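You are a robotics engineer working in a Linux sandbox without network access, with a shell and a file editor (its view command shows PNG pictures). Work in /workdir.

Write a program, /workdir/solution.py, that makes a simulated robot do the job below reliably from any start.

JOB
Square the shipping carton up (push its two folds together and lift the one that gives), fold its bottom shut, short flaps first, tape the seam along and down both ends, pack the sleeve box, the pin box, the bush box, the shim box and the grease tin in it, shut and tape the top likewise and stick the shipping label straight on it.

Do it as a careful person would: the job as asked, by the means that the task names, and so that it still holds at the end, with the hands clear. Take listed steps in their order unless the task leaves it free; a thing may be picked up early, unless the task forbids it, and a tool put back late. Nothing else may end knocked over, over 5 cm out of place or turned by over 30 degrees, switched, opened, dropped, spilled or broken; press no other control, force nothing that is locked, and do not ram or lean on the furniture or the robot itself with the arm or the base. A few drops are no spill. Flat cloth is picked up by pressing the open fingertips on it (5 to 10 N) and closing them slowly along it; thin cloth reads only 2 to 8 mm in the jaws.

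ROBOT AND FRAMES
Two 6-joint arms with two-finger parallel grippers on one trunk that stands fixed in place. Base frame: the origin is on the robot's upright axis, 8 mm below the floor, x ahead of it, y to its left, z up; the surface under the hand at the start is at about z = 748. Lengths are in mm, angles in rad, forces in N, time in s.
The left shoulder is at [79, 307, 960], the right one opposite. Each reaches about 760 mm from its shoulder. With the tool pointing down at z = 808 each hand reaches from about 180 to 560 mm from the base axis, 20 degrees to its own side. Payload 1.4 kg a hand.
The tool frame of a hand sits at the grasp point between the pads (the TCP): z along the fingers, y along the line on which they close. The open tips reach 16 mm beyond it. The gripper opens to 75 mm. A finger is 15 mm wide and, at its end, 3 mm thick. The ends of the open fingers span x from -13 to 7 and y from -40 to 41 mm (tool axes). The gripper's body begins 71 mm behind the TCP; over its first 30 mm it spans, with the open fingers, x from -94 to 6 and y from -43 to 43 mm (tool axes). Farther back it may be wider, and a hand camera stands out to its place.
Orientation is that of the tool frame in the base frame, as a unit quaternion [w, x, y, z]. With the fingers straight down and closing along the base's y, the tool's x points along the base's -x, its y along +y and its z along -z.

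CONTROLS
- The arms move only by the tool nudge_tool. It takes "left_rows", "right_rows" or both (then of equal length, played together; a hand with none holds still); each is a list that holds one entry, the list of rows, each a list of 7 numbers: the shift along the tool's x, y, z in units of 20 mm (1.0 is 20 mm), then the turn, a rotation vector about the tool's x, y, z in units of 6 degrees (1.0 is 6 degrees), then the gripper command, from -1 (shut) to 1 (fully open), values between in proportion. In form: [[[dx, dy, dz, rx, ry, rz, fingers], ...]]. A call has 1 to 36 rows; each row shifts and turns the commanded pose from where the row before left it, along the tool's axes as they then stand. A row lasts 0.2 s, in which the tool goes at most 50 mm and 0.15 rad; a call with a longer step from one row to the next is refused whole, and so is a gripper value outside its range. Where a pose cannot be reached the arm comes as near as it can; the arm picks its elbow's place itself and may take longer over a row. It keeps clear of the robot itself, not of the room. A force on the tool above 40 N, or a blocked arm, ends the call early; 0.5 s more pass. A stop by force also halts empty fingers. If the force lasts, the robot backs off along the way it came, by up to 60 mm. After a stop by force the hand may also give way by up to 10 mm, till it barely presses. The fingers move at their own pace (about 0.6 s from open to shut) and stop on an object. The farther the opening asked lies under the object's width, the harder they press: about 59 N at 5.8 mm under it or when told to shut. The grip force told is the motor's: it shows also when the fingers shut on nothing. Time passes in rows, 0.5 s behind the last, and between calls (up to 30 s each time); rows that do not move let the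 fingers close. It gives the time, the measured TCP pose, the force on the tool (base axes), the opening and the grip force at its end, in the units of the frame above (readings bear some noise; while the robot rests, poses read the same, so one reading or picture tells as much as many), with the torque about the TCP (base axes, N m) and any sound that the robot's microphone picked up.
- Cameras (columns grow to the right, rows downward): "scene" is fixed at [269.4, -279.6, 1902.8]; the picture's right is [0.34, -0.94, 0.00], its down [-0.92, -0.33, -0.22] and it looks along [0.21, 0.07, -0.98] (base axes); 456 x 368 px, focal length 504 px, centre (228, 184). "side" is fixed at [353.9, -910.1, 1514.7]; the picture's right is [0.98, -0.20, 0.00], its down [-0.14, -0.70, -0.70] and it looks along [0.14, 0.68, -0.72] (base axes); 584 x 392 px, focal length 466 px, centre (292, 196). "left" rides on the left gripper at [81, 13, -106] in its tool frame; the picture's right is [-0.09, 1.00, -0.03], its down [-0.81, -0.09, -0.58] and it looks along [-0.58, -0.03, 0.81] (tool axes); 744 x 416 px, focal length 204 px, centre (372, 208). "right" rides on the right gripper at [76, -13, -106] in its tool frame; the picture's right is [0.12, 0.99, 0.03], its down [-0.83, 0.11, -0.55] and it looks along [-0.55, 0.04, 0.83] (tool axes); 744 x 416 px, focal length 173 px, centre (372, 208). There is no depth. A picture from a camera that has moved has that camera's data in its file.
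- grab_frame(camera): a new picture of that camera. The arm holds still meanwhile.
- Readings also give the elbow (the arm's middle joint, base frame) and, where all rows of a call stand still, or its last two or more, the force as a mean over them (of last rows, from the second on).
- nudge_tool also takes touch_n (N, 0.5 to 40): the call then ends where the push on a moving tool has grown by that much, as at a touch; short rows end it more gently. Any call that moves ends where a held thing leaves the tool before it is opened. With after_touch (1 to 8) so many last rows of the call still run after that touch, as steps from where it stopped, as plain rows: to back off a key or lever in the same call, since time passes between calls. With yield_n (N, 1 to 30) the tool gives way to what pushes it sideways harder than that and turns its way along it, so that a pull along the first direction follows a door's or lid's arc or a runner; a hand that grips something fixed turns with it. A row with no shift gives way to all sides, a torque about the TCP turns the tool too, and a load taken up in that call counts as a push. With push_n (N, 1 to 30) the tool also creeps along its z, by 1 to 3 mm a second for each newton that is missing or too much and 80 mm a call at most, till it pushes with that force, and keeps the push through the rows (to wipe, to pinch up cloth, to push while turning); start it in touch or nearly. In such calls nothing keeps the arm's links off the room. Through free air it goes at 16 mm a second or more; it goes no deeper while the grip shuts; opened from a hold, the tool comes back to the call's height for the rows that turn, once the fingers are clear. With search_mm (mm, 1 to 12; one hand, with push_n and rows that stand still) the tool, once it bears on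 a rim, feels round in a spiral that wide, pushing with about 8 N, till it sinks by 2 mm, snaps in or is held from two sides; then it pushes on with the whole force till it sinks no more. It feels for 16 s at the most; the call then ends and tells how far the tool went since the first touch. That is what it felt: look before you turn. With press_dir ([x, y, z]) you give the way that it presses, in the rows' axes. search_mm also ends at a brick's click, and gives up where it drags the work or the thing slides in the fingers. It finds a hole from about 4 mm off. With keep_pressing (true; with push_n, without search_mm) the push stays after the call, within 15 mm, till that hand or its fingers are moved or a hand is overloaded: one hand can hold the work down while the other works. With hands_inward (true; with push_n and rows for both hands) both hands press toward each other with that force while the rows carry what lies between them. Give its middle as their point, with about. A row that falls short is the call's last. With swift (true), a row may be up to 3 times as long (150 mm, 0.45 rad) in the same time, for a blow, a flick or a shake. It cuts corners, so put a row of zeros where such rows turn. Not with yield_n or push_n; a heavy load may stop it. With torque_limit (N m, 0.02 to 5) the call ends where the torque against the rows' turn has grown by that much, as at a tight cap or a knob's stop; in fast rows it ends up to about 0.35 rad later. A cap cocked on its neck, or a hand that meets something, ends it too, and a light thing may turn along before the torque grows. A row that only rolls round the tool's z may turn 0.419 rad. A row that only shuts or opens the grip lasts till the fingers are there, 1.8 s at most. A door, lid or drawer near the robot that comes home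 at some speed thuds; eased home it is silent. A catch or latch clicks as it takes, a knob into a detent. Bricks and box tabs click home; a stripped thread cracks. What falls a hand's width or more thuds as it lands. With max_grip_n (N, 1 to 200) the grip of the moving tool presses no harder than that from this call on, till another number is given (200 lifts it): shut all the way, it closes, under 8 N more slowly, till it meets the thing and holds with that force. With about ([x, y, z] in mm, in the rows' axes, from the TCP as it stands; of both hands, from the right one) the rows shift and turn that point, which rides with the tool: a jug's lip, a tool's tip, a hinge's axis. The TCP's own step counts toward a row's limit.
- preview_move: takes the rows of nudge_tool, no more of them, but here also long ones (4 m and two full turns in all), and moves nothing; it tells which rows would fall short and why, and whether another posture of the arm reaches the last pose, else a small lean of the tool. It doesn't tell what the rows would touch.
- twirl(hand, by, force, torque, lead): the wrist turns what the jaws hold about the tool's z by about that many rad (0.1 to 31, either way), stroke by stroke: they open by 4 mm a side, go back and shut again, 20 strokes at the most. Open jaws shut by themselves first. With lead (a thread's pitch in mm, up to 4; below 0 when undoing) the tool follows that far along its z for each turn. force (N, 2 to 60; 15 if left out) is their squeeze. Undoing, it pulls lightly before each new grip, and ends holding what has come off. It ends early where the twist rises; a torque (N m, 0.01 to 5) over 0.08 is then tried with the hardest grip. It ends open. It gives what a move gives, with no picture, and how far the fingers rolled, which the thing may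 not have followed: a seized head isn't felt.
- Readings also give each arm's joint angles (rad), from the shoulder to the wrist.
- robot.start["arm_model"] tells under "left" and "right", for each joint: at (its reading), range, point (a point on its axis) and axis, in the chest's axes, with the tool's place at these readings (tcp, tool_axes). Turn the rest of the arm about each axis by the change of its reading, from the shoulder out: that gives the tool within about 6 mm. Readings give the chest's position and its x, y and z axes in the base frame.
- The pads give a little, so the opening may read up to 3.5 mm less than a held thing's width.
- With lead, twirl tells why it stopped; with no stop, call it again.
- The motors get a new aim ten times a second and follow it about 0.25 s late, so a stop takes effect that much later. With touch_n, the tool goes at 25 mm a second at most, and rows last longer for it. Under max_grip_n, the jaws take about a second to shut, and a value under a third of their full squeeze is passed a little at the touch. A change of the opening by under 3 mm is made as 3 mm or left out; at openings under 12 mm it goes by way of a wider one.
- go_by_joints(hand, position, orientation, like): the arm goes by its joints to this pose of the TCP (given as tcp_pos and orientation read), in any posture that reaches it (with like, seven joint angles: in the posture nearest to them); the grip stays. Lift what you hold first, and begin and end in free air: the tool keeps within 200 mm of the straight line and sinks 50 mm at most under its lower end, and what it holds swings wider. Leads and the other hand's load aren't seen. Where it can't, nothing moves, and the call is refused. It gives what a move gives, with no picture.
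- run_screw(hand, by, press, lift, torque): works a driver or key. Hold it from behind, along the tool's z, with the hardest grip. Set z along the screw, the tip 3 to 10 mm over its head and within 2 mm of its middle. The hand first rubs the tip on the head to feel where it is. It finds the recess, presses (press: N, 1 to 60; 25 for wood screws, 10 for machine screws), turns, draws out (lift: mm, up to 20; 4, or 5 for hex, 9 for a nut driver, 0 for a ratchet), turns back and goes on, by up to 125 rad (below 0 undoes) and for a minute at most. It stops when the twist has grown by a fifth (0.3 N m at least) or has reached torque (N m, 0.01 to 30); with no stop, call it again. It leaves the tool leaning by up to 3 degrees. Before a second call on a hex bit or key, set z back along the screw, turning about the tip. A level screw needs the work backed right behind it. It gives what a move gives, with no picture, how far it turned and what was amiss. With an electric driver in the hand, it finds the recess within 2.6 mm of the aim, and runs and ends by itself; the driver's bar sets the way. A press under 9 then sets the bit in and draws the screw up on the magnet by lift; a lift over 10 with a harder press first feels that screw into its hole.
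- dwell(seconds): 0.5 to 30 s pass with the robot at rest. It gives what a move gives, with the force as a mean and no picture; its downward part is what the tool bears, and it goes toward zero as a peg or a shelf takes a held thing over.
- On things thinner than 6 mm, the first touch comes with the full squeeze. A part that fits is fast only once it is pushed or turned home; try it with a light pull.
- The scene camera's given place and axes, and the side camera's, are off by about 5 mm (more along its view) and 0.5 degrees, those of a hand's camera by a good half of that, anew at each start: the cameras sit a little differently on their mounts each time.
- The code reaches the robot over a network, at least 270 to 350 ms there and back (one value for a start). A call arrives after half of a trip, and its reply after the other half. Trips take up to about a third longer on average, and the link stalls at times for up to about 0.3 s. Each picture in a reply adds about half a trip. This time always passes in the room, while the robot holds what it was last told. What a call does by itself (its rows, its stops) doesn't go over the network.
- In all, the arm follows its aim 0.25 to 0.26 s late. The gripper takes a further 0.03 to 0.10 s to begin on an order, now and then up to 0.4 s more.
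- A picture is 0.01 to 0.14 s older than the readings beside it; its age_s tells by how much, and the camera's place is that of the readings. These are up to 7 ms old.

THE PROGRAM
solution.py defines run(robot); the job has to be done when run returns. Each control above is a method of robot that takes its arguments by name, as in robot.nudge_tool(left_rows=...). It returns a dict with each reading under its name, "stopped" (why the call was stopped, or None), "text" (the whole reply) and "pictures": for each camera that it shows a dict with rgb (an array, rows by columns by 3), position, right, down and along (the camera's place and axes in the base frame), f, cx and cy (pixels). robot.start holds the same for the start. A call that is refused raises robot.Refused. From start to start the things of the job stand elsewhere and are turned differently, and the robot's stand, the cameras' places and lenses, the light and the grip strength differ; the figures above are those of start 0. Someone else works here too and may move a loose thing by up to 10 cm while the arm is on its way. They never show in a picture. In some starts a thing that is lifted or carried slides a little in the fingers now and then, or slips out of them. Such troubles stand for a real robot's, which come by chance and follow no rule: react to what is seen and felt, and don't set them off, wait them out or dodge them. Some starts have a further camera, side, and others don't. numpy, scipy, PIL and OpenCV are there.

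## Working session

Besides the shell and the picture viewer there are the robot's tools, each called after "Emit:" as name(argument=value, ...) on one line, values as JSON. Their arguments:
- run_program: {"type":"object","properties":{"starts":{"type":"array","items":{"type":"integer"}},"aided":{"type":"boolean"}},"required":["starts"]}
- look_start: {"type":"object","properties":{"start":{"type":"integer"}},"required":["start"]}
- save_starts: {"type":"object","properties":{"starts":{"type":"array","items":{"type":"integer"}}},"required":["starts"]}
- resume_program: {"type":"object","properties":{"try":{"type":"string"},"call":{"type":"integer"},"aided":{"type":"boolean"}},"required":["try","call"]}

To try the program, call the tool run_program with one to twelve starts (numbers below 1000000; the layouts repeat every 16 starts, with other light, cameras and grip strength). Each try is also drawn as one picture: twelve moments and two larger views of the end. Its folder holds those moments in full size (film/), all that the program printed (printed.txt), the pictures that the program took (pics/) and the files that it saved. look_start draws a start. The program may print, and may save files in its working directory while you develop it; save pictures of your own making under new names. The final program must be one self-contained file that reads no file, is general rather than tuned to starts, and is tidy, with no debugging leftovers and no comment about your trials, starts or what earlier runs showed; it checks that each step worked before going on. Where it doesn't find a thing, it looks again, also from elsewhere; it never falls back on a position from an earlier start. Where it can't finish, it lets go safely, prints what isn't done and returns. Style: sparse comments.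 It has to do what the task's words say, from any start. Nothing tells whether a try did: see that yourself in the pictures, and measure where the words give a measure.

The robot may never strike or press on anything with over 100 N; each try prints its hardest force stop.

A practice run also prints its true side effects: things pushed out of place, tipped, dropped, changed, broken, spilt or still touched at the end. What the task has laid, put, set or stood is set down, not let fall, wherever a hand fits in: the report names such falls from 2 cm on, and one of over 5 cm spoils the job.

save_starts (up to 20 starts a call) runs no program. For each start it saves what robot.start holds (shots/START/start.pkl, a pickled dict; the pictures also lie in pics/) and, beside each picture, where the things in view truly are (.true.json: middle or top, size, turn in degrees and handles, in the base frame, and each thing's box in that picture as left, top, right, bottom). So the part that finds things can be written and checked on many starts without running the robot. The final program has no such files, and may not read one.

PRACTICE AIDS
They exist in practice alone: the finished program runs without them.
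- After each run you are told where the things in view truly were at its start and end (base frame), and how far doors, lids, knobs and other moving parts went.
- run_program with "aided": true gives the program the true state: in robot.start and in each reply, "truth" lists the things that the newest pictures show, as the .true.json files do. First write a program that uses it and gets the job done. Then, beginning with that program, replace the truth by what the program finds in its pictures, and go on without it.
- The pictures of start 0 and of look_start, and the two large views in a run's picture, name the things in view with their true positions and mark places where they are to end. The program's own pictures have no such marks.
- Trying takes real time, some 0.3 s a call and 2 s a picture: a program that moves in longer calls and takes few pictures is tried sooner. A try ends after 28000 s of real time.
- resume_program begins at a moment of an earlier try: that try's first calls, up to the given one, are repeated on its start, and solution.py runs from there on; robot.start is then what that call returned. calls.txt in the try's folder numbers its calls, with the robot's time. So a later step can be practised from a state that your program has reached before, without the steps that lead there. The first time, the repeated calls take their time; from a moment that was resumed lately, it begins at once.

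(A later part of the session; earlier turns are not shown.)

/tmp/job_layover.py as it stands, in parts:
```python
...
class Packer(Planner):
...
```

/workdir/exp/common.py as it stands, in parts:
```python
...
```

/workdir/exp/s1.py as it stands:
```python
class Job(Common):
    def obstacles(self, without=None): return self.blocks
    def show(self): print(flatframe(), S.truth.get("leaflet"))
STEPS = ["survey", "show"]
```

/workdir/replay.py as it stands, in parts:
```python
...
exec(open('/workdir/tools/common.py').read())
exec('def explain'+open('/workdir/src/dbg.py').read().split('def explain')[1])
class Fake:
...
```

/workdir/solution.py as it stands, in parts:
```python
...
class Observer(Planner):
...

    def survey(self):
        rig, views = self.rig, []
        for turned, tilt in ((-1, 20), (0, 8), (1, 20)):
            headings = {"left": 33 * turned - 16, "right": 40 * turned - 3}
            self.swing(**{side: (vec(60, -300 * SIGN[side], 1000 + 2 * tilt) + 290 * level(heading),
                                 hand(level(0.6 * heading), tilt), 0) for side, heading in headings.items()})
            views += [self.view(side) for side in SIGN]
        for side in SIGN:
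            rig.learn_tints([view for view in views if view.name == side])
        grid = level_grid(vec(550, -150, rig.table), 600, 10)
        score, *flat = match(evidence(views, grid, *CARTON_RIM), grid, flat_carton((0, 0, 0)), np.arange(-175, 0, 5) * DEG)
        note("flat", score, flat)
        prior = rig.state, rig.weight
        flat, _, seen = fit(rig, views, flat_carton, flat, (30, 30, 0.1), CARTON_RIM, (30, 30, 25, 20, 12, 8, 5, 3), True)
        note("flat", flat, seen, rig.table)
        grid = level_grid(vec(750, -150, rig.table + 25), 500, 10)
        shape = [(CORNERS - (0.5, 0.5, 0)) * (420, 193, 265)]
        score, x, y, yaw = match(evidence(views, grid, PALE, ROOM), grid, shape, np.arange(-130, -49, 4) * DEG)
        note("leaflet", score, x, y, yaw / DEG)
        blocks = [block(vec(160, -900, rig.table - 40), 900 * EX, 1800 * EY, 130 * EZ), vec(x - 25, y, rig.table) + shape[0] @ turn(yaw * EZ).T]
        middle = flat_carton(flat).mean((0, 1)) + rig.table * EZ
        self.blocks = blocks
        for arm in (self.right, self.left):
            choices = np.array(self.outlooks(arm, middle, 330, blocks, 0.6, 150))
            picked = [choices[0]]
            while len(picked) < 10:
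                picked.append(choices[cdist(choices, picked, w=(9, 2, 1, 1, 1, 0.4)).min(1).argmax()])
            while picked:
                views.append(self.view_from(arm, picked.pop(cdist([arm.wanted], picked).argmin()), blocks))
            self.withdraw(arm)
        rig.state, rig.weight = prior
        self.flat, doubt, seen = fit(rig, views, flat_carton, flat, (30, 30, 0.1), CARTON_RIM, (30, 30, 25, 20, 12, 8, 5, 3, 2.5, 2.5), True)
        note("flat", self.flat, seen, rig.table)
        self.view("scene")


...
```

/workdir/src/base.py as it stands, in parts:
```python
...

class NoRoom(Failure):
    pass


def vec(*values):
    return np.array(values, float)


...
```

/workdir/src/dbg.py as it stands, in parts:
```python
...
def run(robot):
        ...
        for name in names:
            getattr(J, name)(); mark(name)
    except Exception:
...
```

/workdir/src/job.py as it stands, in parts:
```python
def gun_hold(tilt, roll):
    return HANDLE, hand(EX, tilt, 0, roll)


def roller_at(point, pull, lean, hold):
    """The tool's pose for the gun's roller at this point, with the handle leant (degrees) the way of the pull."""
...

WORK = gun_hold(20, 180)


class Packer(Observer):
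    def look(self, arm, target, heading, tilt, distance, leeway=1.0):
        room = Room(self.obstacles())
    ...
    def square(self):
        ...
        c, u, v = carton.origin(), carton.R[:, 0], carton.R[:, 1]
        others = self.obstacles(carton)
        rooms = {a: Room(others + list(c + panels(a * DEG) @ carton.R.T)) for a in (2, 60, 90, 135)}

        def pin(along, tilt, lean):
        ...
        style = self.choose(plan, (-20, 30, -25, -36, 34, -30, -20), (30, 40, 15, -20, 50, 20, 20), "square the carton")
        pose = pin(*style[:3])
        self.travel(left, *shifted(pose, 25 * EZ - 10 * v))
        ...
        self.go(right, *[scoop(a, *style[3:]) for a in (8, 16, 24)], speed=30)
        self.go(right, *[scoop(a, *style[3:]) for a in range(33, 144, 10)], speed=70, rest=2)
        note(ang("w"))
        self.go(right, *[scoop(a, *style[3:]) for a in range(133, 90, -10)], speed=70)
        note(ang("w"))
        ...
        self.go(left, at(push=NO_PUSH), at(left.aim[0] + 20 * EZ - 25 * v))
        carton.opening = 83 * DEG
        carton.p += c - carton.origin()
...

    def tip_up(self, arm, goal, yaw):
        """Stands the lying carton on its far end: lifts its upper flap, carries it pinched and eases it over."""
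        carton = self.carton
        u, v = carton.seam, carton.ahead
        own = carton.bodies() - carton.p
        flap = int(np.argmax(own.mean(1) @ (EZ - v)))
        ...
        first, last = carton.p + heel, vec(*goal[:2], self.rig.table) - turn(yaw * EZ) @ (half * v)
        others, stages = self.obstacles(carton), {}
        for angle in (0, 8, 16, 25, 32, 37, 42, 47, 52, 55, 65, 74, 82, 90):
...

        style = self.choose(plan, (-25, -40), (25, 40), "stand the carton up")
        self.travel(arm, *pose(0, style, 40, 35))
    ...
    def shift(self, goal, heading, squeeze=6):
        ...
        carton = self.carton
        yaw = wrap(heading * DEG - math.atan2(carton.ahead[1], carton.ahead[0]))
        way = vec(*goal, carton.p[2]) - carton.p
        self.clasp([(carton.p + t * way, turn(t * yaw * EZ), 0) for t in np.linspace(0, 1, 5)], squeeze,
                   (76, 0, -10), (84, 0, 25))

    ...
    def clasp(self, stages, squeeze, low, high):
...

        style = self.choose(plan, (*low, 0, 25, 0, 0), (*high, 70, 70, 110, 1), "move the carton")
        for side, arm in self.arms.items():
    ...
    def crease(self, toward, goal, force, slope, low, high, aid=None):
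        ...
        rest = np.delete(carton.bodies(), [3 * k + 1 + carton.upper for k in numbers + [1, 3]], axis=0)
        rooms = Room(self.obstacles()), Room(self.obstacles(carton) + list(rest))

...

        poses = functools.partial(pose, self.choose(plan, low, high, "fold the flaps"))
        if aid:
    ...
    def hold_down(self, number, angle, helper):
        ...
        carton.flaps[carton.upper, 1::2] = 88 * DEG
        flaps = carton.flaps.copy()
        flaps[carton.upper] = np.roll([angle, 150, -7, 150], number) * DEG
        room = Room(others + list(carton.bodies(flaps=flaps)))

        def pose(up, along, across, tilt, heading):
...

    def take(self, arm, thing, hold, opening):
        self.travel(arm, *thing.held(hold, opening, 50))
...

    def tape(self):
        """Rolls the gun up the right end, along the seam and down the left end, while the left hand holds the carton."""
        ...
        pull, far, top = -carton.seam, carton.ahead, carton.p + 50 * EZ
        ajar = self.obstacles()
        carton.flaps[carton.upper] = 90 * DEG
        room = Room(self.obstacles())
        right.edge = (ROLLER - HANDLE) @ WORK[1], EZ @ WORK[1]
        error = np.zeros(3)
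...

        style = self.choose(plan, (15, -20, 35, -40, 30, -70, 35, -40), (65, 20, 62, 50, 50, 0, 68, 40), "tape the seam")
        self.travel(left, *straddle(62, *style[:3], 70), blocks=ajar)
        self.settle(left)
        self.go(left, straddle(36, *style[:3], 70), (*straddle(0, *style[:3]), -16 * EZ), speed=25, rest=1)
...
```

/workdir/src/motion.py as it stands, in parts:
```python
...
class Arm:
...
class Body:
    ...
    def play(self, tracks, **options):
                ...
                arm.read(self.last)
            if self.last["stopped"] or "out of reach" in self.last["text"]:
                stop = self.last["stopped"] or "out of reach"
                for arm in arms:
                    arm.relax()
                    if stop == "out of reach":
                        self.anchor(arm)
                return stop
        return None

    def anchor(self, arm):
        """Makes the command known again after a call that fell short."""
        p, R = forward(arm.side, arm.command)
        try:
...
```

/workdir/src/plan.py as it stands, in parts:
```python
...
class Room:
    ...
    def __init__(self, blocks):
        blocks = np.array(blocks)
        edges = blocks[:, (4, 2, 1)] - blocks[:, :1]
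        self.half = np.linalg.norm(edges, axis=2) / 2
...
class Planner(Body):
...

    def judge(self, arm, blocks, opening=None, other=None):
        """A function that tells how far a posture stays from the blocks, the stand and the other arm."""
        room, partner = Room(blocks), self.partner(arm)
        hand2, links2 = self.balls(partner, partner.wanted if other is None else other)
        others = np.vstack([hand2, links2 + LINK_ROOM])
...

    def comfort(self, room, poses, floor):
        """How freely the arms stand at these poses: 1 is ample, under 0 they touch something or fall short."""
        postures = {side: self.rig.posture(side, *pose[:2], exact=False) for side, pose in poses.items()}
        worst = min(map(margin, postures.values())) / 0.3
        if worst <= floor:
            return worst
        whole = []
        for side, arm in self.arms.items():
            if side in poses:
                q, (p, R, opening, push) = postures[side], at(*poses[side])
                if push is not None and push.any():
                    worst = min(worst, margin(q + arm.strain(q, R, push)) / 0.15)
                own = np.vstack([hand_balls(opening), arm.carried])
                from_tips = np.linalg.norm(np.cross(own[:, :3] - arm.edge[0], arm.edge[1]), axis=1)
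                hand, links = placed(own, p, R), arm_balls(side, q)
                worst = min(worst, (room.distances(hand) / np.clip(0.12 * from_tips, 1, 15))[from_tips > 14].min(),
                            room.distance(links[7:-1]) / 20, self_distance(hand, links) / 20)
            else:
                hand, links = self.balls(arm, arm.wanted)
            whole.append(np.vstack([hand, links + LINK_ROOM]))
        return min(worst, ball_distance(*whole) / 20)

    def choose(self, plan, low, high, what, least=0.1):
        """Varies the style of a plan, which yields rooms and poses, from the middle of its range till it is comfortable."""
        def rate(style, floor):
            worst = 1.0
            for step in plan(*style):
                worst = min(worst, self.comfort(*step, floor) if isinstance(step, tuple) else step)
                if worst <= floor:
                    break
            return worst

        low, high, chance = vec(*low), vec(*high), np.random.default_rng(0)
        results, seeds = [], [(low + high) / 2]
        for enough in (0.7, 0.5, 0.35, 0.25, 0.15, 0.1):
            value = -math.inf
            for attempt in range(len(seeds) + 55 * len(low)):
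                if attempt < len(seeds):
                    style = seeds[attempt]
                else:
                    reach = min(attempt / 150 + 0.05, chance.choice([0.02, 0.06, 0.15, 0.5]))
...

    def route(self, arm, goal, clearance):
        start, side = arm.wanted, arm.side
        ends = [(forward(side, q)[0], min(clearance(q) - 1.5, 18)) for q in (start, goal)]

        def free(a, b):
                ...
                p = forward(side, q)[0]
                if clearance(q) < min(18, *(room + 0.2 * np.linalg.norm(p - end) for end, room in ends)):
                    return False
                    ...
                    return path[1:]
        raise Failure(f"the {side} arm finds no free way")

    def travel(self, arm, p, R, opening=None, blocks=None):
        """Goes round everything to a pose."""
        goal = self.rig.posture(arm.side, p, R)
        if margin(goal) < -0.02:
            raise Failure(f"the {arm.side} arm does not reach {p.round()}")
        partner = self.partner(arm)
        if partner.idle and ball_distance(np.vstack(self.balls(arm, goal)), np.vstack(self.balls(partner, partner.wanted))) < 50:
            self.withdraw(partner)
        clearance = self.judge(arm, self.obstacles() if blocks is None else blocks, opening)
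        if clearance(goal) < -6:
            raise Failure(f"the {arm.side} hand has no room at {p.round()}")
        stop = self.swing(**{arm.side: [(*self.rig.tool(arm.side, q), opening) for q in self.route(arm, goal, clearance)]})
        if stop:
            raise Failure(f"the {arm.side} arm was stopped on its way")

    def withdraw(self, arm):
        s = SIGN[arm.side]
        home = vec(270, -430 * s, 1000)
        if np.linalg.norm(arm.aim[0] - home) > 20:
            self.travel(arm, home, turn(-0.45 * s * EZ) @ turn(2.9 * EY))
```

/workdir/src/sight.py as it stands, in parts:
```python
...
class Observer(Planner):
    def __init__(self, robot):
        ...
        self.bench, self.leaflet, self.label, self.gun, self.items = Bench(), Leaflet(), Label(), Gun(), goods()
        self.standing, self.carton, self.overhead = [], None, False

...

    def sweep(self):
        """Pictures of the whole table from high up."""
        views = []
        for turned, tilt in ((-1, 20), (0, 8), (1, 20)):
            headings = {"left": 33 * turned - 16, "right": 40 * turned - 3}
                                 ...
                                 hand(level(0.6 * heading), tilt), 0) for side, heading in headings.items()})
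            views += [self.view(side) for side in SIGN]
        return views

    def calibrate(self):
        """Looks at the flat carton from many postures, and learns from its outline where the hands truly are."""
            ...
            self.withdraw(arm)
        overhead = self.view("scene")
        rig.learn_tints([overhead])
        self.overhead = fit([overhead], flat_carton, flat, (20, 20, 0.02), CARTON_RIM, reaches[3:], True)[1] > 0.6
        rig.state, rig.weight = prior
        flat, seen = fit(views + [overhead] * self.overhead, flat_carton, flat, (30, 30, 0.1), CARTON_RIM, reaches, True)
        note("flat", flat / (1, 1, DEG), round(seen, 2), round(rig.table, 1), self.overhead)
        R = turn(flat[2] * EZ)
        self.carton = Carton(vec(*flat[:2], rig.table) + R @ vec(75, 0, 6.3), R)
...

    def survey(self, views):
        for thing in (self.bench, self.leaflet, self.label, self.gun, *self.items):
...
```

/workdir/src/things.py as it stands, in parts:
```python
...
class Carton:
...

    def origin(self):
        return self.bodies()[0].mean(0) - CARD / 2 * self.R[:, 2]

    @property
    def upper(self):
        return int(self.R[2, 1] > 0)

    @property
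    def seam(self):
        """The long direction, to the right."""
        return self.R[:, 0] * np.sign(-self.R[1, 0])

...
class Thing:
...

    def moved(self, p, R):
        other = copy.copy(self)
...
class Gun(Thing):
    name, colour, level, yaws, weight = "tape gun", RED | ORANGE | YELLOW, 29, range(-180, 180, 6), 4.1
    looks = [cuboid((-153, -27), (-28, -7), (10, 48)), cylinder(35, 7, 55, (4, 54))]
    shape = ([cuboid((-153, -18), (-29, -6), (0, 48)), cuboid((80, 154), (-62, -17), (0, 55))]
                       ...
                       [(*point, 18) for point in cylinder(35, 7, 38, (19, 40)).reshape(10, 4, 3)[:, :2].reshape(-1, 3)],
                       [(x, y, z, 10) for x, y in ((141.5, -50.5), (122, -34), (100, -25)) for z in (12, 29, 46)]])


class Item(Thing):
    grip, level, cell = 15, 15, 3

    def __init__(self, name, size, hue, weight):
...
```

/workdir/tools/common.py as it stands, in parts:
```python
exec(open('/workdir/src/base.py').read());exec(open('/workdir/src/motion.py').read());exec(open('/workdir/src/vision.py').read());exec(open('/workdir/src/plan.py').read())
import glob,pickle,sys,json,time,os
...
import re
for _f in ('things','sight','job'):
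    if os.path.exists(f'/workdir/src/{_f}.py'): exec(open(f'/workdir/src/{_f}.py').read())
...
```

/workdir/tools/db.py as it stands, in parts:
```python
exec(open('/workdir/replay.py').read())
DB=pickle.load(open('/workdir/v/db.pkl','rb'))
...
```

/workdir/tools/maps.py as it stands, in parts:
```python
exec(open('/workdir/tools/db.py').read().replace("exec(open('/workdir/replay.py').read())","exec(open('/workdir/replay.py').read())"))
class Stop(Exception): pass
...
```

```bash
cd /workdir && mkdir -p old/src_079 && cp src/*.py old/src_079/ && python3 - <<'EOF'
import re
p='src/base.py';s=open(p).read()
s=s.replace('''class NoRoom(Failure):
    pass
''','''class NoRoom(Failure):
    pass


class Missed(Failure):
    """A thing was not where it was thought to be, or has left the fingers."""
''')
open(p,'w').write(s)

p='src/motion.py';s=open(p).read()
s=s.replace('''                    if stop == "out of reach":
                        self.anchor(arm)
                return stop
        return None
''','''                    if stop == "out of reach":
                        self.anchor(arm)
            for arm in self.arms.values():
                if arm.load and arm.gap < arm.load.width - 9:
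                    raise Missed(f"the {arm.load.name} has slipped out of the fingers")
            if stop:
                return stop
''').replace('''            if self.last["stopped"] or "out of reach" in self.last["text"]:
                stop = self.last["stopped"] or "out of reach"
''','''            stop = self.last["stopped"] or "out of reach" * ("out of reach" in self.last["text"])
            if stop:
''')
open(p,'w').write(s)

p='src/plan.py';s=open(p).read()
s=s.replace('''        blocks = np.array(blocks)
''','''        self.blocks = blocks = np.array(blocks)
''')
a=s.index('    def comfort(');b=s.index('    def route(')
s=s[:a]+'''    def comfort(self, room, poses, floor):
        """How freely the arms stand at these poses: 1 is ample, under 0 they touch something or fall short."""
        postures = {side: self.rig.posture(side, *pose[:2], exact=False) for side, pose in poses.items()}
        worst = min(map(margin, postures.values())) / 0.3
        if worst <= floor:
            return worst
        whole = []
        for side, q in postures.items():
            arm, (p, R, opening, push) = self.arms[side], at(*poses[side])
            if push is not None and push.any():
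                worst = min(worst, margin(q + arm.strain(q, R, push)) / 0.15)
            own = np.vstack([hand_balls(opening), arm.carried])
            from_tips = np.linalg.norm(np.cross(own[:, :3] - arm.edge[0], arm.edge[1]), axis=1)
            hand, links = placed(own, p, R), arm_balls(side, q)
            worst = min(worst, (room.distances(hand) / np.clip(0.12 * from_tips, 1, 15))[from_tips > 14].min(),
                        room.distance(links[7:-1]) / 20, self_distance(hand, links) / 20)
            whole.append(np.vstack([hand, links + LINK_ROOM]))
        return min(worst, ball_distance(*whole) / 20) if len(whole) > 1 else worst

    def search(self, plan, low, high, clutter=(), targets=(0.7, 0.5, 0.35, 0.25, 0.2)):
        """Varies the style of a plan, which yields rooms with poses or ratings, till it is comfortable."""
        crowded = functools.lru_cache(lambda room: Room([*room.blocks, *clutter]))

        def rate(style, floor):
            worst = 1.0
            for step in plan(*style):
                worst = min(worst, self.comfort(crowded(step[0]), step[1], floor) if isinstance(step, tuple) else step)
                if worst <= floor:
                    break
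            return worst

        low, high, chance = vec(*low), vec(*high), np.random.default_rng(0)
        results, seeds = [], [(low + high) / 2]
        for enough in targets:
            value = -math.inf
            for attempt in range(len(seeds) + 55 * len(low)):
                if attempt < len(seeds):
                    style = seeds[attempt]
                else:
                    reach = min(attempt / 150 + 0.05, chance.choice([0.02, 0.06, 0.15, 0.5]))
                    style = np.clip(best + (high - low) * chance.normal(0, reach, len(low)), low, high)
                rating = rate(style, value)
                if rating > value:
                    best, value = style, rating
                if value >= 1:
                    break
            results.append((value, *best))
            if max(results)[0] >= enough:
                break
            seeds = chance.uniform(low, high, (30 * len(low), len(low)))
        return max(results)

    def swept(self, steps, side):
        """The balls of one arm at all poses of a plan."""
        poses = [step[1][side] for step in steps if isinstance(step, tuple) and side in step[1]]
        return np.vstack([np.zeros((0, 4))] + [part for p, R, opening, *_ in poses
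                                               for part in self.balls(self.arms[side], self.rig.posture(side, p, R), opening)])

    def choose(self, plan, low, high, what, least=0.1, found=None):
        """The best style of a plan. An idle arm makes way for it."""
        value, *style = found or self.search(plan, low, high)
        note(what, vec(*style), round(value, 2), explain(plan(*style), value))
        if value < least:
            raise NoRoom(f"there is no room to {what}")
        for arm in self.arms.values():
            other = self.swept(plan(*style), self.partner(arm).side)
            if arm.idle and len(other) and ball_distance(np.vstack(self.balls(arm, arm.wanted)), other) < 60:
                self.withdraw(arm)
        return style

'''+s[b:]
a=s.index('    def travel(')
s=s[:a]+'''    def travel(self, arm, p, R, opening=None, blocks=None):
        """Goes round everything to a pose."""
        goal, partner = self.rig.posture(arm.side, p, R), self.partner(arm)
        if margin(goal) < -0.02:
            raise Failure(f"the {arm.side} arm does not reach {p.round()}")
        arm.idle = False
        for attempt in range(3):
            gap = ball_distance(np.vstack(self.balls(arm, goal)), np.vstack(self.balls(partner, partner.wanted)))
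            if partner.idle and (attempt or gap < 50):
                self.withdraw(partner)
            clearance = self.judge(arm, self.obstacles() if blocks is None else blocks, opening)
            path = clearance(goal) > -6 and self.route(arm, goal, clearance, 18 + 6 * attempt)
            if path and not self.swing(**{arm.side: [(*self.rig.tool(arm.side, q), opening) for q in path]}):
                return
            note("travel again", arm.side, bool(path), round(clearance(arm.wanted)), round(clearance(goal)))
        raise Failure(f"the {arm.side} arm finds no free way to {p.round()}")

    def withdraw(self, *arms):
        for arm in arms:
            s = SIGN[arm.side]
            home = vec(270, -430 * s, 1000)
            if np.linalg.norm(arm.aim[0] - home) > 20:
                self.travel(arm, home, turn(-0.45 * s * EZ) @ turn(2.9 * EY))
'''
s=s.replace('def route(self, arm, goal, clearance):','def route(self, arm, goal, clearance, ample):').replace('min(clearance(q) - 1.5, 18)','min(clearance(q) - 1.5, ample)').replace('< min(18, *(room','< min(ample, *(room').replace('''        raise Failure(f"the {side} arm finds no free way")
''','''        return None
''')
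s=s.replace('def judge(self, arm, blocks, opening=None, other=None):','def judge(self, arm, blocks, opening=None):').replace('partner.wanted if other is None else other','partner.wanted')
open(p,'w').write(s)

p='src/things.py';s=open(p).read()
s=s.replace('''    def moved(self, p, R):''','''    def solid(self):
        return placed(self.balls, self.p, self.R)

    def moved(self, p, R):''')
s=s.replace('''    looks = [cuboid((-153, -27)''','''    width, wide, tilts = 22, 60, (27, 40)
    looks = [cuboid((-153, -27)''').replace('''for z in (12, 29, 46)]])
''','''for z in (12, 29, 46)]])

    @staticmethod
    def hold(tilt, heading):
        return HANDLE, hand(EX, tilt, 0, 180 * (heading > 0))
''').replace('''    grip, level, cell = 15, 15, 3
''','''    grip, level, cell, tilts = 15, 15, 3, (-20, 48)
''').replace('''    @property
    def wide(self):
        return min(75, self.size[1] + 22)
''','''    @property
    def width(self):
        return self.size[1]

    @property
    def wide(self):
        return min(75, self.width + 22)
''')
s=s.replace('''    @property
    def ahead(self):
        return np.cross(EZ, self.seam)
''','''    @property
    def ahead(self):
        return np.cross(EZ, self.seam)

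    def turn_to(self, heading):
        return wrap(heading * DEG - math.atan2(self.ahead[1], self.ahead[0]))
''')
open(p,'w').write(s)
EOF
sed -i "s/'things','sight','job'/'things','sight','handle','job'/" build.py tools/common.py; grep -n "handle" build.py tools/common.py
```

```text
build.py:4:lib=[f for f in ('base','vision','motion','plan','things','sight','handle','job') if os.path.exists(f'/workdir/src/{f}.py')]
tools/common.py:23:for _f in ('things','sight','handle','job'):
```

```bash
cd /workdir && python3 - <<'EOF'
p='src/sight.py';s=open(p).read()
a=s.index('        overhead = self.view("scene")');b=s.index('        R = turn(flat[2] * EZ)')
s=s[:a]+'''        rig.state, rig.weight = prior
        flat, seen = fit(views, flat_carton, flat, (30, 30, 0.1), CARTON_RIM, reaches, True)
        note("flat", flat / (1, 1, DEG), round(seen, 2), round(rig.table, 1))
'''+s[b:]
s=s.replace("self.standing, self.carton, self.overhead = [], None, False","self.standing, self.carton = [], None")
s=s.replace('''    def sweep(self):''','''    def look_at(self, target, distance):
        views = []
        for arm in (self.right, self.left):
            choices = self.outlooks(arm, target, distance, self.obstacles(), count=15)
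            if choices and not arm.load:
                views.append(self.view_from(arm, choices[cdist([arm.wanted], choices).argmin()]))
        return views or self.sweep()

    def sweep(self):''')
s=s.replace('''        views = []
        for turned, tilt in''','''        if self.standing:
            self.withdraw(self.left, self.right)
        views = []
        for turned, tilt in''')
s=s.replace('''            views += [self.view(side) for side in SIGN]
        return views
''','''            views += [self.view(side) for side in SIGN]
        self.left.idle = self.right.idle = True
        return views
''')
a=s.index('    def survey(')
s=s[:a]+'''    def survey(self):
        views = self.calibrate()
        self.find(self.bench, views, reach=1100)
        for thing in (self.leaflet, self.label, self.gun, *self.items):
            if not self.find(thing, views):
                self.locate(thing)

    def find(self, thing, views, centre=MIDDLE, reach=700):
        def allowed(grid):
            if thing is self.bench:
                return True
            balls = np.c_[grid.reshape(-1, 3)[:, :2], np.full((grid.size // 3, 2), (self.rig.table + 13, 12))]
            return (Room(self.obstacles(thing)).distances(balls).reshape(grid.shape[:2]) > 0) & (self.bench.inland(grid) > 0)

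        score = thing.seek(views, centre, reach, allowed)
        seen = thing.track(views, 8, 0.05 * (thing in self.items and thing not in self.standing))
        note(thing.name, vec(*thing.p[:2], turn_of(thing.R)[2] / DEG), f"{score:.2f} {seen:.2f} {thing.scale:.3f}")
        found = score > 0.15 and seen > 0.2 or thing is self.bench
        if found and thing not in self.standing:
            self.standing.append(thing)
        return found

    def locate(self, thing):
        """Looks for a thing round its last place, and then over the whole table."""
        last = thing.p
        for distance, reach in ((260, 140), (380, 300)):
            if self.find(thing, self.look_at(last, distance), last, reach):
                return
        if not self.find(thing, self.sweep()):
            raise Failure(f"the {thing.name} is not to be found")

    def watch(self, **doubts):
        if self.carton.track(self.look_at(self.carton.p, 330), **doubts) < 0.3:
            raise Failure("the carton is not where it should be")
'''
open(p,'w').write(s)

p='src/things.py';s=open(p).read()
s=s.replace('''    def origin(self):''','''    def solid(self):
        bodies = self.bodies()
        return np.insert(chain(bodies[:, :4:2], bodies[:, 4::2], 7).reshape(-1, 3), 3, 4, axis=1)

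    def origin(self):''')
open(p,'w').write(s)

open('src/handle.py','w').write('''def persistent(step):
    """Repeats a step with a thing that was moved or has slipped."""
    def repeat(self, thing, *arguments, **options):
        for _ in range(5):
            try:
                return step(self, thing, *arguments, **options)
            except Missed as trouble:
                note("MISSED", trouble)
                self.recover(thing)
        raise Failure(f"the {thing.name} cannot be held")
    return repeat


def cubes(balls):
    return list(balls[:, None, :3] + (2 * CORNERS - 1) * balls[:, None, 3:])


class Handler(Observer):
    reserved = ()

    def loose(self):
        return [thing for thing in (self.gun, *self.items)
                if thing in self.standing and thing not in (self.left.load, self.right.load)]

    def fixtures(self):
        return self.obstacles(self.carton, *self.loose())

    def arrange(self, plan, low, high, what, path=(), least=0.1):
        """Chooses the style of a plan, and moves things aside that cramp it or lie in the carton's path."""
        self.clear(path)
        found = self.search(plan, low, high, [body for thing in self.loose() for body in thing.bodies()], (0.7, 0.5, 0.35))
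        if found[0] < 0.5:
            free = self.search(plan, low, high)
            if free[0] >= least and (free[0] > found[0] + 0.15 or found[0] < least):
                self.clear([*path, *cubes(np.vstack([self.swept(plan(*free[1:]), side) for side in SIGN]))])
                found = free
        return self.choose(plan, low, high, what, least, found)

    def clear(self, blocks, spared=None):
        for thing in self.loose():
            if len(blocks) and thing is not spared and Room(blocks).distance(thing.solid()) < 12:
                self.set_aside(thing, blocks, insist=not spared)

    def set_aside(self, thing, blocks=(), **options):
        zone = Room([*blocks, *self.reserved])
        self.carry(thing, lambda place: [(zone.distance(place.solid()) - 12) / 25], **options)

    def approach(self, arm, room, place, hold):
        for up in (0, 50):
            yield room, {arm.side: place.held(hold, place.wide, up)}

    def take(self, arm, thing, hold):
        self.travel(arm, *thing.held(hold, thing.wide, 50))
        expected = thing.p
        seen = thing.track([self.view(arm.side)])
        note("hover", round(seen, 2), thing.p - expected)
        if seen < 0.2 or np.linalg.norm(thing.p - expected) > 15:
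            raise Missed(f"the {thing.name} has moved")
        self.go(arm, thing.held(hold, thing.wide, 24), speed=60, rest=1)
        self.settle(arm, within=2)
        if self.go(arm, thing.held(hold, thing.wide), speed=50, rest=1) or arm.p[2] > arm.aim[0][2] + 8:
            raise Missed(f"the fingers do not get round the {thing.name}")
        note("down", arm.p - arm.aim[0])
        self.settle(arm, within=2)
        self.grip(arm, 0, max_grip_n=thing.grip)
        if abs(arm.gap - thing.width) > 7:
            raise Missed(f"the {thing.name} is not between the fingers")
        p, R = arm.aim
        arm.load, arm.hold, arm.burden = thing, hold, (thing.weight, (thing.bodies().mean((0, 1)) - p) @ R)
        arm.carried = placed(thing.balls, -hold[0] @ hold[1], hold[1].T)
        self.go(arm, at(p + 25 * EZ), speed=50, rest=1)
        note("took", round(arm.gap - thing.width, 1), arm.p - arm.aim[0], inhand(arm))

    def put(self, arm, goal, opening):
        self.go(arm, goal.held(arm.hold, 0, 10), speed=60, rest=1)
        self.settle(arm, within=2)
        note("above", inhand(arm))
        self.go(arm, goal.held(arm.hold, 0, -2), speed=20)
        arm.load.p, arm.load.R = goal.p, goal.R
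        arm.unload()
        self.go(arm, at(), rest=1)
        note("put", arm.p - arm.aim[0])
        self.grip(arm, opening, max_grip_n=200)
        self.go(arm, goal.held(arm.hold, opening, 40), speed=60)
        arm.idle = True

    def recover(self, thing):
        for arm in self.arms.values():
            if arm.load is thing:
                arm.unload()
                thing.p = vec(*arm.p[:2], self.rig.table)
            elif not arm.idle and not arm.load and arm.p[2] < self.rig.table + 55:
                self.grip(arm, thing.wide)
                self.go(arm, at(arm.aim[0] + 45 * EZ), speed=60)
            arm.idle = True
        self.locate(thing)

    @persistent
    def carry(self, thing, wish, more=((), ()), near=None, leeway=(330, 330, 180), insist=True):
        """Moves a thing to a free place on the table at which the wish, a plan with more style, is comfortable."""
        room, others, near = Room(self.obstacles(thing)), Room(self.obstacles(thing, self.bench)), near or thing

        def spot(x, y, yaw):
            return thing.moved(vec(near.p[0] + x, near.p[1] + y, self.rig.table), turn(yaw * DEG * EZ) @ near.R)

        def plan(tilt, heading, x, y, yaw, *style):
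            goal = spot(x, y, yaw)
            yield (self.bench.inland(goal.bodies()).min() - 3) / 20
            yield (others.distance(goal.solid()) - 8) / 15
            yield from wish(goal, *style)
            for place in [goal] if arm.load else [goal, thing]:
                yield from self.approach(arm, room, place, arm.hold if arm.load else thing.hold(tilt, heading))

        arms = sorted(self.arms.values(), key=lambda arm: SIGN[arm.side] * (thing.p[1] + 120))
        for arm in [arm for arm in arms if arm.load is thing] or [arm for arm in arms if not arm.load]:
            low, high = (thing.tilts[0], -180, *-vec(*leeway), *more[0]), (thing.tilts[1], 180, *leeway, *more[1])
            carried, arm.carried = arm.carried, np.zeros((0, 4))
            found = self.search(plan, low, high)
            arm.carried = carried
            if found[0] >= 0.2:
                break
        else:
            if insist and not arm.load:
                self.clear(cubes(thing.solid() + (0, 0, 0, 25)), thing)
                return self.carry(thing, wish, more, near, leeway, False)
        style = self.choose(plan, low, high, f"move the {thing.name}", 0.2, found)
        goal = spot(*style[2:5])
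        if not arm.load:
            self.take(arm, thing, thing.hold(*style[:2]))
        self.travel(arm, *goal.held(arm.hold, 0, 40))
        self.put(arm, goal, thing.wide)

    def fetch(self, thing, tilt, headings, blocks=()):
        """Takes a thing with the right hand; where it lies awkwardly it is first moved, to beyond the blocks."""
        zone = Room([*blocks, *self.carton.bodies()])

        def pick(place, heading):
            yield from self.approach(self.right, Room(self.obstacles(thing)), place, thing.hold(tilt, heading))

        def wish(place, heading):
            yield (zone.distance(place.solid()) - 12) / 25
            yield from pick(place, heading)

        more = headings[:1], headings[1:]
        for _ in range(2):
            if self.search(functools.partial(pick, thing), *more)[0] < 0.15:
                self.carry(thing, wish, more)
        heading, = self.choose(functools.partial(pick, thing), *more, f"take the {thing.name}")
        self.take(self.right, thing, thing.hold(tilt, heading))

    def put_back(self, thing, home):
        def wish(place, tilt, heading):
            for end in (place, home):
                yield from self.approach(self.right, Room(self.obstacles(thing)), end, thing.hold(tilt, heading))

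        restore = functools.partial(self.carry, thing, lambda place: [], near=home, leeway=(15, 15, 8), insist=False)
        try:
            restore()
        except NoRoom:
            self.carry(thing, wish, ((thing.tilts[0], -180), (thing.tilts[1], 180)))
            restore()
''')

p='src/job.py';s=open(p).read()
s=s.replace('''def gun_hold(tilt, roll):
    return HANDLE, hand(EX, tilt, 0, roll)


''','').replace("WORK = gun_hold(20, 180)","WORK = Gun.hold(20, 180)").replace("class Packer(Observer)","class Packer(Handler)")
a=s.index('    def look(self');b=s.index('        pose = pin(*style[:3])')
s=s[:a]+'''    def drag(self, way):
        """Slides the flat carton under the open fingertips."""
        carton, right = self.carton, self.right
        path = [body + t * way for t in (0.3, 0.6, 1) for body in carton.bodies()]
        room = Room(self.fixtures() + path)

        def pose(t, heading, tilt, across):
            return tip_at(carton.p + t * way + across * carton.ahead + 6.3 * EZ, hand(level(heading), tilt), 75, TIP + 5 * EX)

        style = self.arrange(lambda *style: [(room, {"right": pose(t, *style)}) for t in (0, 1)],
                             (-40, 0, -40), (70, 20, 40), "slide the carton", path)
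        self.travel(right, *shifted(pose(0, *style), 30 * EZ))
        self.go(right, pose(0, *style), at(push=-12 * EZ), at(push=3 * unit(way) - 12 * EZ), speed=40)
        self.go(right, pose(1, *style), speed=40, rest=1)
        note("dragged", right.p - right.aim[0])
        self.go(right, at(push=-6 * EZ), at(push=NO_PUSH), shifted(pose(1, *style), 40 * EZ))
        carton.p = carton.p + 0.85 * way
        self.watch(shift=20, opening=0)

    def square(self):
        """Holds the lower layer by the left fold, and lifts the right fold and pushes it over toward that."""
        carton, left, right = self.carton, self.left, self.right
        fixtures = self.fixtures()
        shapes = {angle: panels(angle * DEG) for angle in (2, 60, 90, 135)}

        def pin(along, tilt, lean):
            return tip_at(c + along * u - 124.5 * v + CARD * EZ, hand(v, tilt, lean, 90))

        def scoop(angle, across, lean, heading, roll):
            R = turn(heading * DEG * EZ) @ hand(v, 0, lean, roll)
            radial, radius = math.cos(angle * DEG) * u + math.sin(angle * DEG) * EZ, max(130, 146 - angle / 2)
            point = c + 110 * u + across * v + CARD * EZ + radius * radial - 6 * np.cross(radial, v)
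            return tip_at(point, R, 75, TIP - 40.5 * EY)

        def plan(*style, way=np.zeros(3)):
            for angle in (2, 135, 90, 60):
                yield Room(fixtures + list(c + way + shapes[angle] @ carton.R.T)), {
                    "left": shifted(pin(*style[:3]), way), "right": shifted(scoop(angle, *style[3:]), way + 16 * u * (angle < 5))}

        def elsewhere(x, y, *style):
            yield 1.1 - math.hypot(x, y) / 400
            yield (Room(fixtures[1:]).distance(carton.solid() + (x, y, 0, 0)) - 5) / 20
            yield from plan(*style, way=vec(x, y, 0))

        low, high = (-20, 30, -25, -36, 34, -30, -20), (30, 40, 15, -20, 50, 20, 20)
        for attempt in range(4):
            c, u, v = carton.origin(), carton.R[:, 0], carton.R[:, 1]
            if attempt == 3 or self.search(plan, low, high, targets=(0.5, 0.5))[0] > 0.5 - 0.1 * attempt:
                break
            self.drag(vec(*self.choose(elsewhere, (-100, -120, *low), (170, 120, *high), "square the carton")[:2], 0))
        style = self.arrange(plan, low, high, "square the carton", c + shapes[135] @ carton.R.T + 25 * EZ)
'''+s[b:]
s=s.replace('''        self.go(right, *[scoop(a, *style[3:]) for a in range(33, 144, 10)], speed=70, rest=2)
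''','''        self.go(right, *[scoop(a, *style[3:]) for a in range(33, 144, 10)], speed=70, rest=2)
        self.robot.dwell(seconds=3.5)
''').replace("carton.opening = 83 * DEG","left.idle = right.idle = True\n        carton.opening = 90 * DEG")
s=s.replace("def tip_up(self, arm, goal, yaw):","def tip_up(self, goal, heading):").replace('''        carton = self.carton
        u, v = carton.seam, carton.ahead
        own =''','''        carton, arm = self.carton, self.right
        u, v, yaw = carton.seam, carton.ahead, carton.turn_to(heading)
        own =''').replace("others, stages = self.obstacles(carton), {}","others, stages = self.fixtures(), {}")
s=s.replace('''self.choose(plan, (-25, -40), (25, 40), "stand the carton up")''','''self.arrange(plan, (-25, -40), (25, 40), "stand the carton up",
                             [body for p, R, _ in list(stages.values())[4:] for body in p + own @ R.T])''')
s=s.replace('''        yaw = wrap(heading * DEG - math.atan2(carton.ahead[1], carton.ahead[0]))
        way = vec(*goal, carton.p[2]) - carton.p
''','''        yaw, way = carton.turn_to(heading), vec(*goal, carton.p[2]) - carton.p
''')
s=s.replace('''        others = self.obstacles(carton)
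        rooms = [Room(others + list(p + (carton.bodies() - held) @ R.T)) for p, R, _ in stages]
''','''        path = [p + (carton.bodies() - held) @ R.T for p, R, _ in stages]
        rooms = [Room(self.fixtures() + list(bodies)) for bodies in path]
''').replace('''self.choose(plan, (*low, 0, 25, 0, 0), (*high, 70, 70, 110, 1), "move the carton")''','''self.arrange(plan, (*low, 0, 25, 0, 0), (*high, 70, 70, 110, 1), "move the carton", np.vstack(path))''')
s=s.replace("(76, 0, -10), (84, 0, 25))","(76, 0, -10), (84, 45, 25))")
s=s.replace("rooms = Room(self.obstacles()), Room(self.obstacles(carton) + list(rest))","rooms = Room(self.fixtures() + list(carton.bodies())), Room(self.fixtures() + list(rest))").replace('''self.choose(plan, low, high, "fold the flaps")''','''self.arrange(plan, low, high, "fold the flaps")''')
a=s.index('    def take(self');b=s.index('    def tape(self')
s=s[:a]+'''    def fold_short_flaps(self, goal):
        self.crease(self.carton.seam, goal, 3.8, 14, (-10, 15, 60) * 2, (40, 32, 120) * 2)

    def shut_bottom(self):
        self.fold_short_flaps(148)
        self.crease(self.carton.ahead, 90, 5.0, 45, (-30, 40, 70, 16, 40, 50), (-16, 65, 130, 30, 65, 110))
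        self.watch(shift=15, flaps=[[0.2], [0]])

    def shut_top(self):
        self.fold_short_flaps(102)
        self.crease(-self.carton.ahead, 90, 5.0, 45, (16, 40, 50, -30, 40, 70), (30, 65, 130, -16, 65, 130), 38)
        self.watch(shift=15, flaps=[[0], [0.2]])

    def pack(self):
        shim, tin, sleeve, pin, bush = self.items
        floor = 2 * CARD
        for item, side in ((sleeve, -1), (pin, 1)):
            self.stow(item, side * (item.size[0] / 2 + 4), floor)
        for item, side in ((tin, 0), (bush, -1), (shim, 1)):
            self.stow(item, side * (item.size[0] / 2 + tin.size[0] / 2 + 6), floor + pin.size[2])

    @persistent
    def stow(self, item, along, height):
        """Sets the item on the carton's middle line."""
        carton, right = self.carton, self.right
        room = Room(self.fixtures() + list(carton.bodies()))
        goal = item.moved(vec(*carton.p[:2], self.rig.table + height) + along * carton.seam, frame(EZ, carton.seam))

        def way_in(tilt, flip, sway, opening):
            hold = item.hold(tilt, 180 * (flip > 0))
            return [shifted(goal.held(hold, opening, up), sway * min(1, up / 50) * carton.seam)
                    for up in (190 - height, 100, 70, 40, 0)]

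        def entry(*style):
            yield (LENGTH / 2 - abs(along + style[2]) - item.size[0] / 2 - 3) / 8
            for pose in way_in(*style, item.width + 8):
                yield room, {"right": pose}

        tilt, flip, sway = self.choose(entry, (-20, -1, -12), (35, 1, 12), f"pack the {item.name}", -0.2)
        self.fetch(item, tilt, (-180, 180))
        right.hold = item.hold(tilt, 180 * (flip > 0))
        path = way_in(tilt, flip, sway, 0)
        self.travel(right, *path[0])
        self.settle(right, within=2.5)
        snap("right", tag="held")
        self.go(right, *path[1:4], speed=70)
        self.put(right, goal, item.width + 8)
        self.standing.remove(item)
        self.go(right, *way_in(tilt, flip, sway, item.width + 8)[2::-1], speed=100)
        snap("right", tag="packed")
        right.idle = True

'''+s[b:]
s=s.replace('''        ajar = self.obstacles()
        carton.flaps[carton.upper] = 90 * DEG
        room = Room(self.obstacles())
''','''        flaps = carton.flaps.copy()
        flaps[carton.upper] = 90 * DEG
        room = Room(self.fixtures() + list(carton.bodies(flaps=flaps)))
''').replace('''style = self.choose(plan, (15, -20, 35''','''style = self.arrange(plan, (15, -20, 35''').replace('''*straddle(62, *style[:3], 70), blocks=ajar)
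''','''*straddle(62, *style[:3], 70))
        carton.flaps = flaps
''')
s=s.rstrip('\n')+'''
        left.idle = True

    @persistent
    def take_gun(self, gun):
        self.fetch(gun, 20, (180, 180), self.reserved)
        self.right.idle = True

    def stick_label(self):
        """Lays the label along the front flap, free end first, and presses it on."""
        left, right, carton, label = self.left, self.right, self.carton, self.label
        room = Room(self.fixtures() + list(carton.bodies()))
        goal, u = carton.p + 50 * EZ - 38 * carton.R[:, 2], carton.seam

        def grasp(along, tilt, heading, roll):
            return hand(turn(heading * DEG * EZ) @ along, tilt, 0, math.copysign(90, roll))

        def pinch(back, up, opening, *style):
            return tip_at(label.p - (42 + back) * label.R[:, 1] + (75 + up) * EZ, grasp(label.R[:, 1], *style), opening)

        def lay(angle, opening, back, _, *style):
            point = goal + (57 - back - 101 * math.cos(angle * DEG)) * u + 101 * math.sin(angle * DEG) * EZ
            return tip_at(point, grasp(u, 62, *style), opening)

        def dab(along, up, heading, tilt, roll):
            return tip_at(goal + along * u + up * EZ, hand(level(heading), tilt, 0, roll))

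        def plan(*style):
            yield 1 - abs(style[1]) / 60
            for back in (35, 0):
                yield Room(self.obstacles(label, *self.loose()) + [label.bodies()[0]]), {"left": pinch(back, 0, 30, *style[:3])}
            yield room, {"left": lay(50, 0, 0, *style[:3])}
            for along in (45, 0):
                yield room, {"right": dab(along, 2, *style[3:]), "left": lay(4, 0, 0, *style[:3])}

        def press(along):
            self.go(right, at(push=NO_PUSH), at(right.aim[0] + 12 * EZ), dab(along, 12, *style[3:]), dab(along, 0, *style[3:]),
                    at(push=-8 * EZ), speed=40, rest=3)

        style = self.arrange(plan, (66, -25, -1, 0, 0, -90), (90, 25, 1.1, 120, 35, 90), "stick the label on")
        self.travel(left, *pinch(35, 0, 30, *style[:3]))
        self.settle(left)
        snap("left", tag="label")
        self.go(left, pinch(0, 0, 30, *style[:3]), speed=40, rest=1)
        self.settle(left)
        self.grip(left, 0)
        self.go(left, *[pinch(back, up, 0, *style[:3]) for back, up in ((0, 15), (5, 35), (15, 70), (20, 110))], speed=40, rest=1)
        snap("left", tag="label")
        left.carried = placed(np.c_[chain((0, 20, -12), (0, 85, -45), 3), np.full(3, 38)], TIP, left.aim[1].T @ label.R)
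        self.travel(left, *shifted(lay(50, 0, 0, *style[:3]), 45 * EZ))
        left.unload()
        self.settle(left)
        snap("left", tag="label")
        self.go(left, *[lay(a, 0, 0, *style[:3]) for a in (50, 40, 30, 20, 10, 4)], speed=35, rest=1)
        self.settle(left)
        self.travel(right, *dab(45, 25, *style[3:]))
        self.settle(right)
        for along in (45, 22, 0):
            press(along)
        self.go(left, lay(7, 10, 0, *style[:3]), rest=3)
        self.go(left, lay(7, 10, 40, *style[:3]), speed=30, rest=1)
        self.withdraw(left)
        for along in (-22, -45):
            press(along)
        self.go(right, at(push=NO_PUSH), dab(-45, 60, *style[3:]))
        right.idle = True

    def prepare(self):
        self.survey()
        self.home = copy.copy(self.gun)
        edge = 400 - self.bench.inland(vec(400, -200, 0))
        self.spot = vec(np.clip(edge + 170, 410, 475), min(-180, self.label.p[1] - 230))
        self.reserved = [block(vec(0, self.spot[1] - 250, self.rig.table), 800 * EX, 560 * EY, 100 * EZ)]

    def stand_bottom_up(self):
        self.tip_up(self.spot, 8)

    def turn_for_tape(self):
        self.shift(self.spot, np.interp(self.spot[0], (400, 460), (28, 40)), 6 + self.carton.upper)

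    def seal(self):
        self.take_gun(self.gun)
        self.tape()

    def park(self):
        self.set_aside(self.gun)
        self.watch()

    def turn_back(self):
        self.shift(self.spot - (20, 0), 8)

    def stand_upright(self):
        self.tip_up(self.spot - (10, 0), 8)

    def return_gun(self):
        self.put_back(self.gun, self.home)
        self.watch()

    def finish(self):
        self.withdraw(self.left, self.right)
'''
open(p,'w').write(s)
p='src/dbg.py';s=open(p).read()
s+='''def inhand(arm):
    t = S.fresh.get({"tape gun": "red tape gun"}.get(arm.load.name, arm.load.name))
    if not t: return "?"
    R = arm.R @ arm.hold[1].T; p = arm.p - R @ arm.hold[0]
    return f"{(vec(*t['centre']) - p) @ R} tilt {t.get('tilt')}"
'''
open(p,'w').write(s)
open('exp/all.py','w').write('''class Job(Common):
    pass
STEPS = "prepare square stand_bottom_up shut_bottom turn_for_tape seal park turn_back lay_over stand_upright pack shut_top turn_for_tape2 seal2 return_gun stick_label finish".split()
''')
s=open('src/dbg.py').read().replace("getattr(J, name)()","getattr(J, name.rstrip('2'))()");open('src/dbg.py','w').write(s)
s=open('replay.py').read().replace(".split('def explain')[1])",".split('def explain')[1].split('def inhand')[0])");open('replay.py','w').write(s)
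EOF
cat > dry.py <<'EOF'
#!/usr/bin/env python3
"""dry.py L[/M]... : ideal rehearsal of the whole job on layout L (things) with table pose of layout M; -v verbose"""
exec(open('/workdir/tools/db.py').read())
import traceback
V='-v' in sys.argv
fit=lambda views,shape,guess,*a,**k:(np.array(guess,float),.8)
ang=inhand=lambda *a:''
snap=lambda *a,**k:0
Thing.seek=lambda *a:.6
class FakeView:
    def __init__(s,rig): s.rig=rig
class P(Packer):
    def survey(s): pass
    def view(s,c): return FakeView(s.rig)
    def take(s,arm,thing,hold):
        arm.floor=thing.width;super().take(arm,thing,hold)
    def put(s,arm,*a):
        super().put(arm,*a);arm.floor=0
exec(open('/workdir/tools/stubs.py').read())
def read(s,reply,old=Arm.read):
    old(s,reply);s.gap=max(s.gap,getattr(s,'floor',0))
Arm.read=read
def check(arm,*a,step=Arm.step):
    o=step(arm,*a);m=margin(arm.wanted)
    if m<0 and step_name not in flagged: flagged.add(step_name);out.append(f'REACH:{step_name}:{arm.side[0]}:'+traceback.extract_stack()[-6].name)
    return o
Arm.step=check
def note(*a):
    if len(a)==4 and isinstance(a[2],float) and isinstance(a[3],str) and ' ' in a[0]:
        if V: print(*a,flush=True)
        w=a[0].split()
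        if w[0]=='move' and w[2]!='carton': out.append(w[2][:2].upper()+('' if a[2]>.5 else '%d'%(10*a[2])))
        elif w[0]!='take' or a[2]<.5: out.append(w[0][:3]+('' if a[2]>.7 else '%d'%(10*a[2])))
    elif a and a[0]=='travel again': out.append('AGAIN')
for L in [a for a in sys.argv[1:] if a[0]!='-']:
    J=scene(int(L.split('/')[0]),P);out=[];flagged=set();t0=time.time()
    if '/' in L:
        p,R,_=DB[int(L.split('/')[1])]['things']['table'];p=vec(*p[:2],J.bench.p[2]);D=R@J.bench.R.T;o=J.bench.p
        for t in J.standing: t.p,t.R=p+D@(t.p-o),D@t.R
    try:
        for step_name in open('/workdir/exp/all.py').read().split('"')[-2].split():
            getattr(J,step_name.rstrip('2'))()
    except Failure as e: out.append(f'FAIL {step_name}: {e}');tile([plot(J,L,.6)],1,gamma=1)
    print(L,J.spot.round(),*out,f"{J.robot.n}c {J.robot.r['time_s']:.0f}s cpu{time.time()-t0:.0f}",flush=True)
EOF
touch tools/stubs.py; OMP_NUM_THREADS=1 ./dry.py 6 -v 2>&1 | cut -c1-170 | tail -40
```

```text
square the carton [ 23.7  37.2 -21.3 -21.8  39.2 -19.8 -15.3] 0.58 0.58 3r ball[-9, -40, 4]@[530, -279, 872] | 0.59 0r J3 | 1.01 1 arms
stand the carton up [0. 0.] 1.0 
fold the flaps [17.4 27.6 80.2 11.4 22.8 64.7] 0.19 0.19 1r J4 | 0.20 0l ball[-4, -12, -44]@[435, -87, 922] | 0.22 2 arms
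fold the flaps [-21.3  53.8 126.   24.7  56.6  86.2] 0.51 0.51 3 arms | 0.52 1l ball[88, -14, -120]@[379, -57, 979] | 0.52 1r ball[-8, 16, -58]@[565, -200, 1016]
move the carton [78.8 14.5  5.1 48.7 30.6  0.   0.5] 1.0 
move the tape gun [ 33.7 -90.6 -90.3 -72.6  62.8 180. ] 1.0 
take the tape gun [180.] 1.0 
tape the seam [ 56.4   8.2  48.2  49.1  47.6 -54.   68.   15.8] 1.0 
move the tape gun [33.5  0.   0.   0.   0. ] 1.0 
move the carton [78.8 14.5  5.1 48.7 30.6  0.   0.5] 1.0 
move the carton [80.6  0.3  0.  33.9 50.5 11.1  0.7] 0.89 
stand the carton up [ -1.8 -20. ] 1.0 
pack the sleeve box [22.9  0.6  0.3] 0.36 0.36 4r ball[88, 14, -120]@[463, -266, 901] | 0.38 5r ball[-82, 40, -62]@[412, -92, 874] | 0.46 5r link
move the sleeve box [  8.2  -5.7   9.1 -29.8  -3.3  64.9] 1.0 
take the sleeve box [14.6] 1.0 
pack the pin box [20.7 -0.8 -0.2] 0.08 0.08 1r J4 | 0.09 5r ball[-85, -34, -81]@[445, -279, 891] | 0.12 4r ball[-82, -36, -62]@[443, -282, 912]
move the pin box [  8.2 -49.9 -88.1 -77.2   2.7 -37.6] 1.0 
take the pin box [0.] 1.0 
pack the grease tin [ -4.8  -0.1 -10.8] 0.32 0.32 1r J4 | 0.32 5r ball[-85, -34, -81]@[444, -275, 891] | 1.04 2r J4
move the grease tin [  27.4  -30.6 -131.  -219.6  -84.4   -7.1] 1.0 
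take the grease tin [-8.8] 1.0 
pack the bush box [-18.3  -0.7   6.4] 0.62 0.62 1r J4 | 0.62 5r link | 1.20 4r ball[-45, 46, -58]@[511, -176, 899]
move the bush box [  36.7   59.1   43.  -200.5  -42.5   97.4] 1.0 
take the bush box [14.6] 1.0 
pack the shim box [-6.3  0.9 11.5] 0.32 0.32 1r J4 | 0.32 0 value | 0.83 5r ball[88, -14, -120]@[498, -314, 941]
move the shim box [  25.8   71.8 -157.3  -46.1  -41.4   61.8] 0.92 
take the shim box [14.6] 0.92 
fold the flaps [ 8.  32.  92.7 11.  25.2 83.3] 0.9 
fold the flaps [ 27.   51.8  52.1 -16.   40.  111. ] 0.19 0.19 2r J4 | 0.20 0r J6 | 0.25 3r J4
hold the short flaps down [-53.   -4.  -14.4  -6.1] 0.37 0.37 1r ball[-65, 34, -81]@[483, -241, 907] | 0.37 0r ball[-65, -34, -81]@[417, -243, 851] | 0.81 0r link
move the carton [76.  34.4 25.  52.6 31.  10.5  0.4] 0.35 0.35 1l ball[88, -14, -120]@[377, 72, 773] | 0.35 2l ball[88, -14, -120]@[445, 88, 773] | 0.35 3l ball[88, -14, 
take the tape gun [180.] 1.0 
tape the seam [ 28.4   8.6  41.7  45.5  47.1 -40.8  54.8 -19.7] 1.0 
move the tape gun [ 40.  -70.2 -15.  -15.    8. ] -2.49 -2.49 2r J6 | -2.49 3r J6 | 0.07 2r ball[114, -24, 47]@[594, -515, 767]
move the tape gun [33.5  0.   0.   0.   0.  33.5  0. ] 1.0 
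move the tape gun [33.5  0.   0.   0.   0. ] 1.0 
stick the label on [78.   0.   0.1 60.  17.5  0. ] 1.0 
6 [ 475. -180.] squ5 sta fol1 REACH:shut_bottom:l:fold_short_flaps fol5 mov TA tap TA mov mov sta pac3 SL pac0 PI pac3 GR pac6 BU pac3 SH fol fol1 hol3 mov3 tap TA-24 TA 
```

```bash
cd /workdir && ./build.py exp/all.py && (OMP_NUM_THREADS=1 nohup ./dry.py 0 1 2 3 4 5 7 8 9 10 11 12 13 14 15 > /tmp/o0 2>&1 &)
```

```text
(no output)
```

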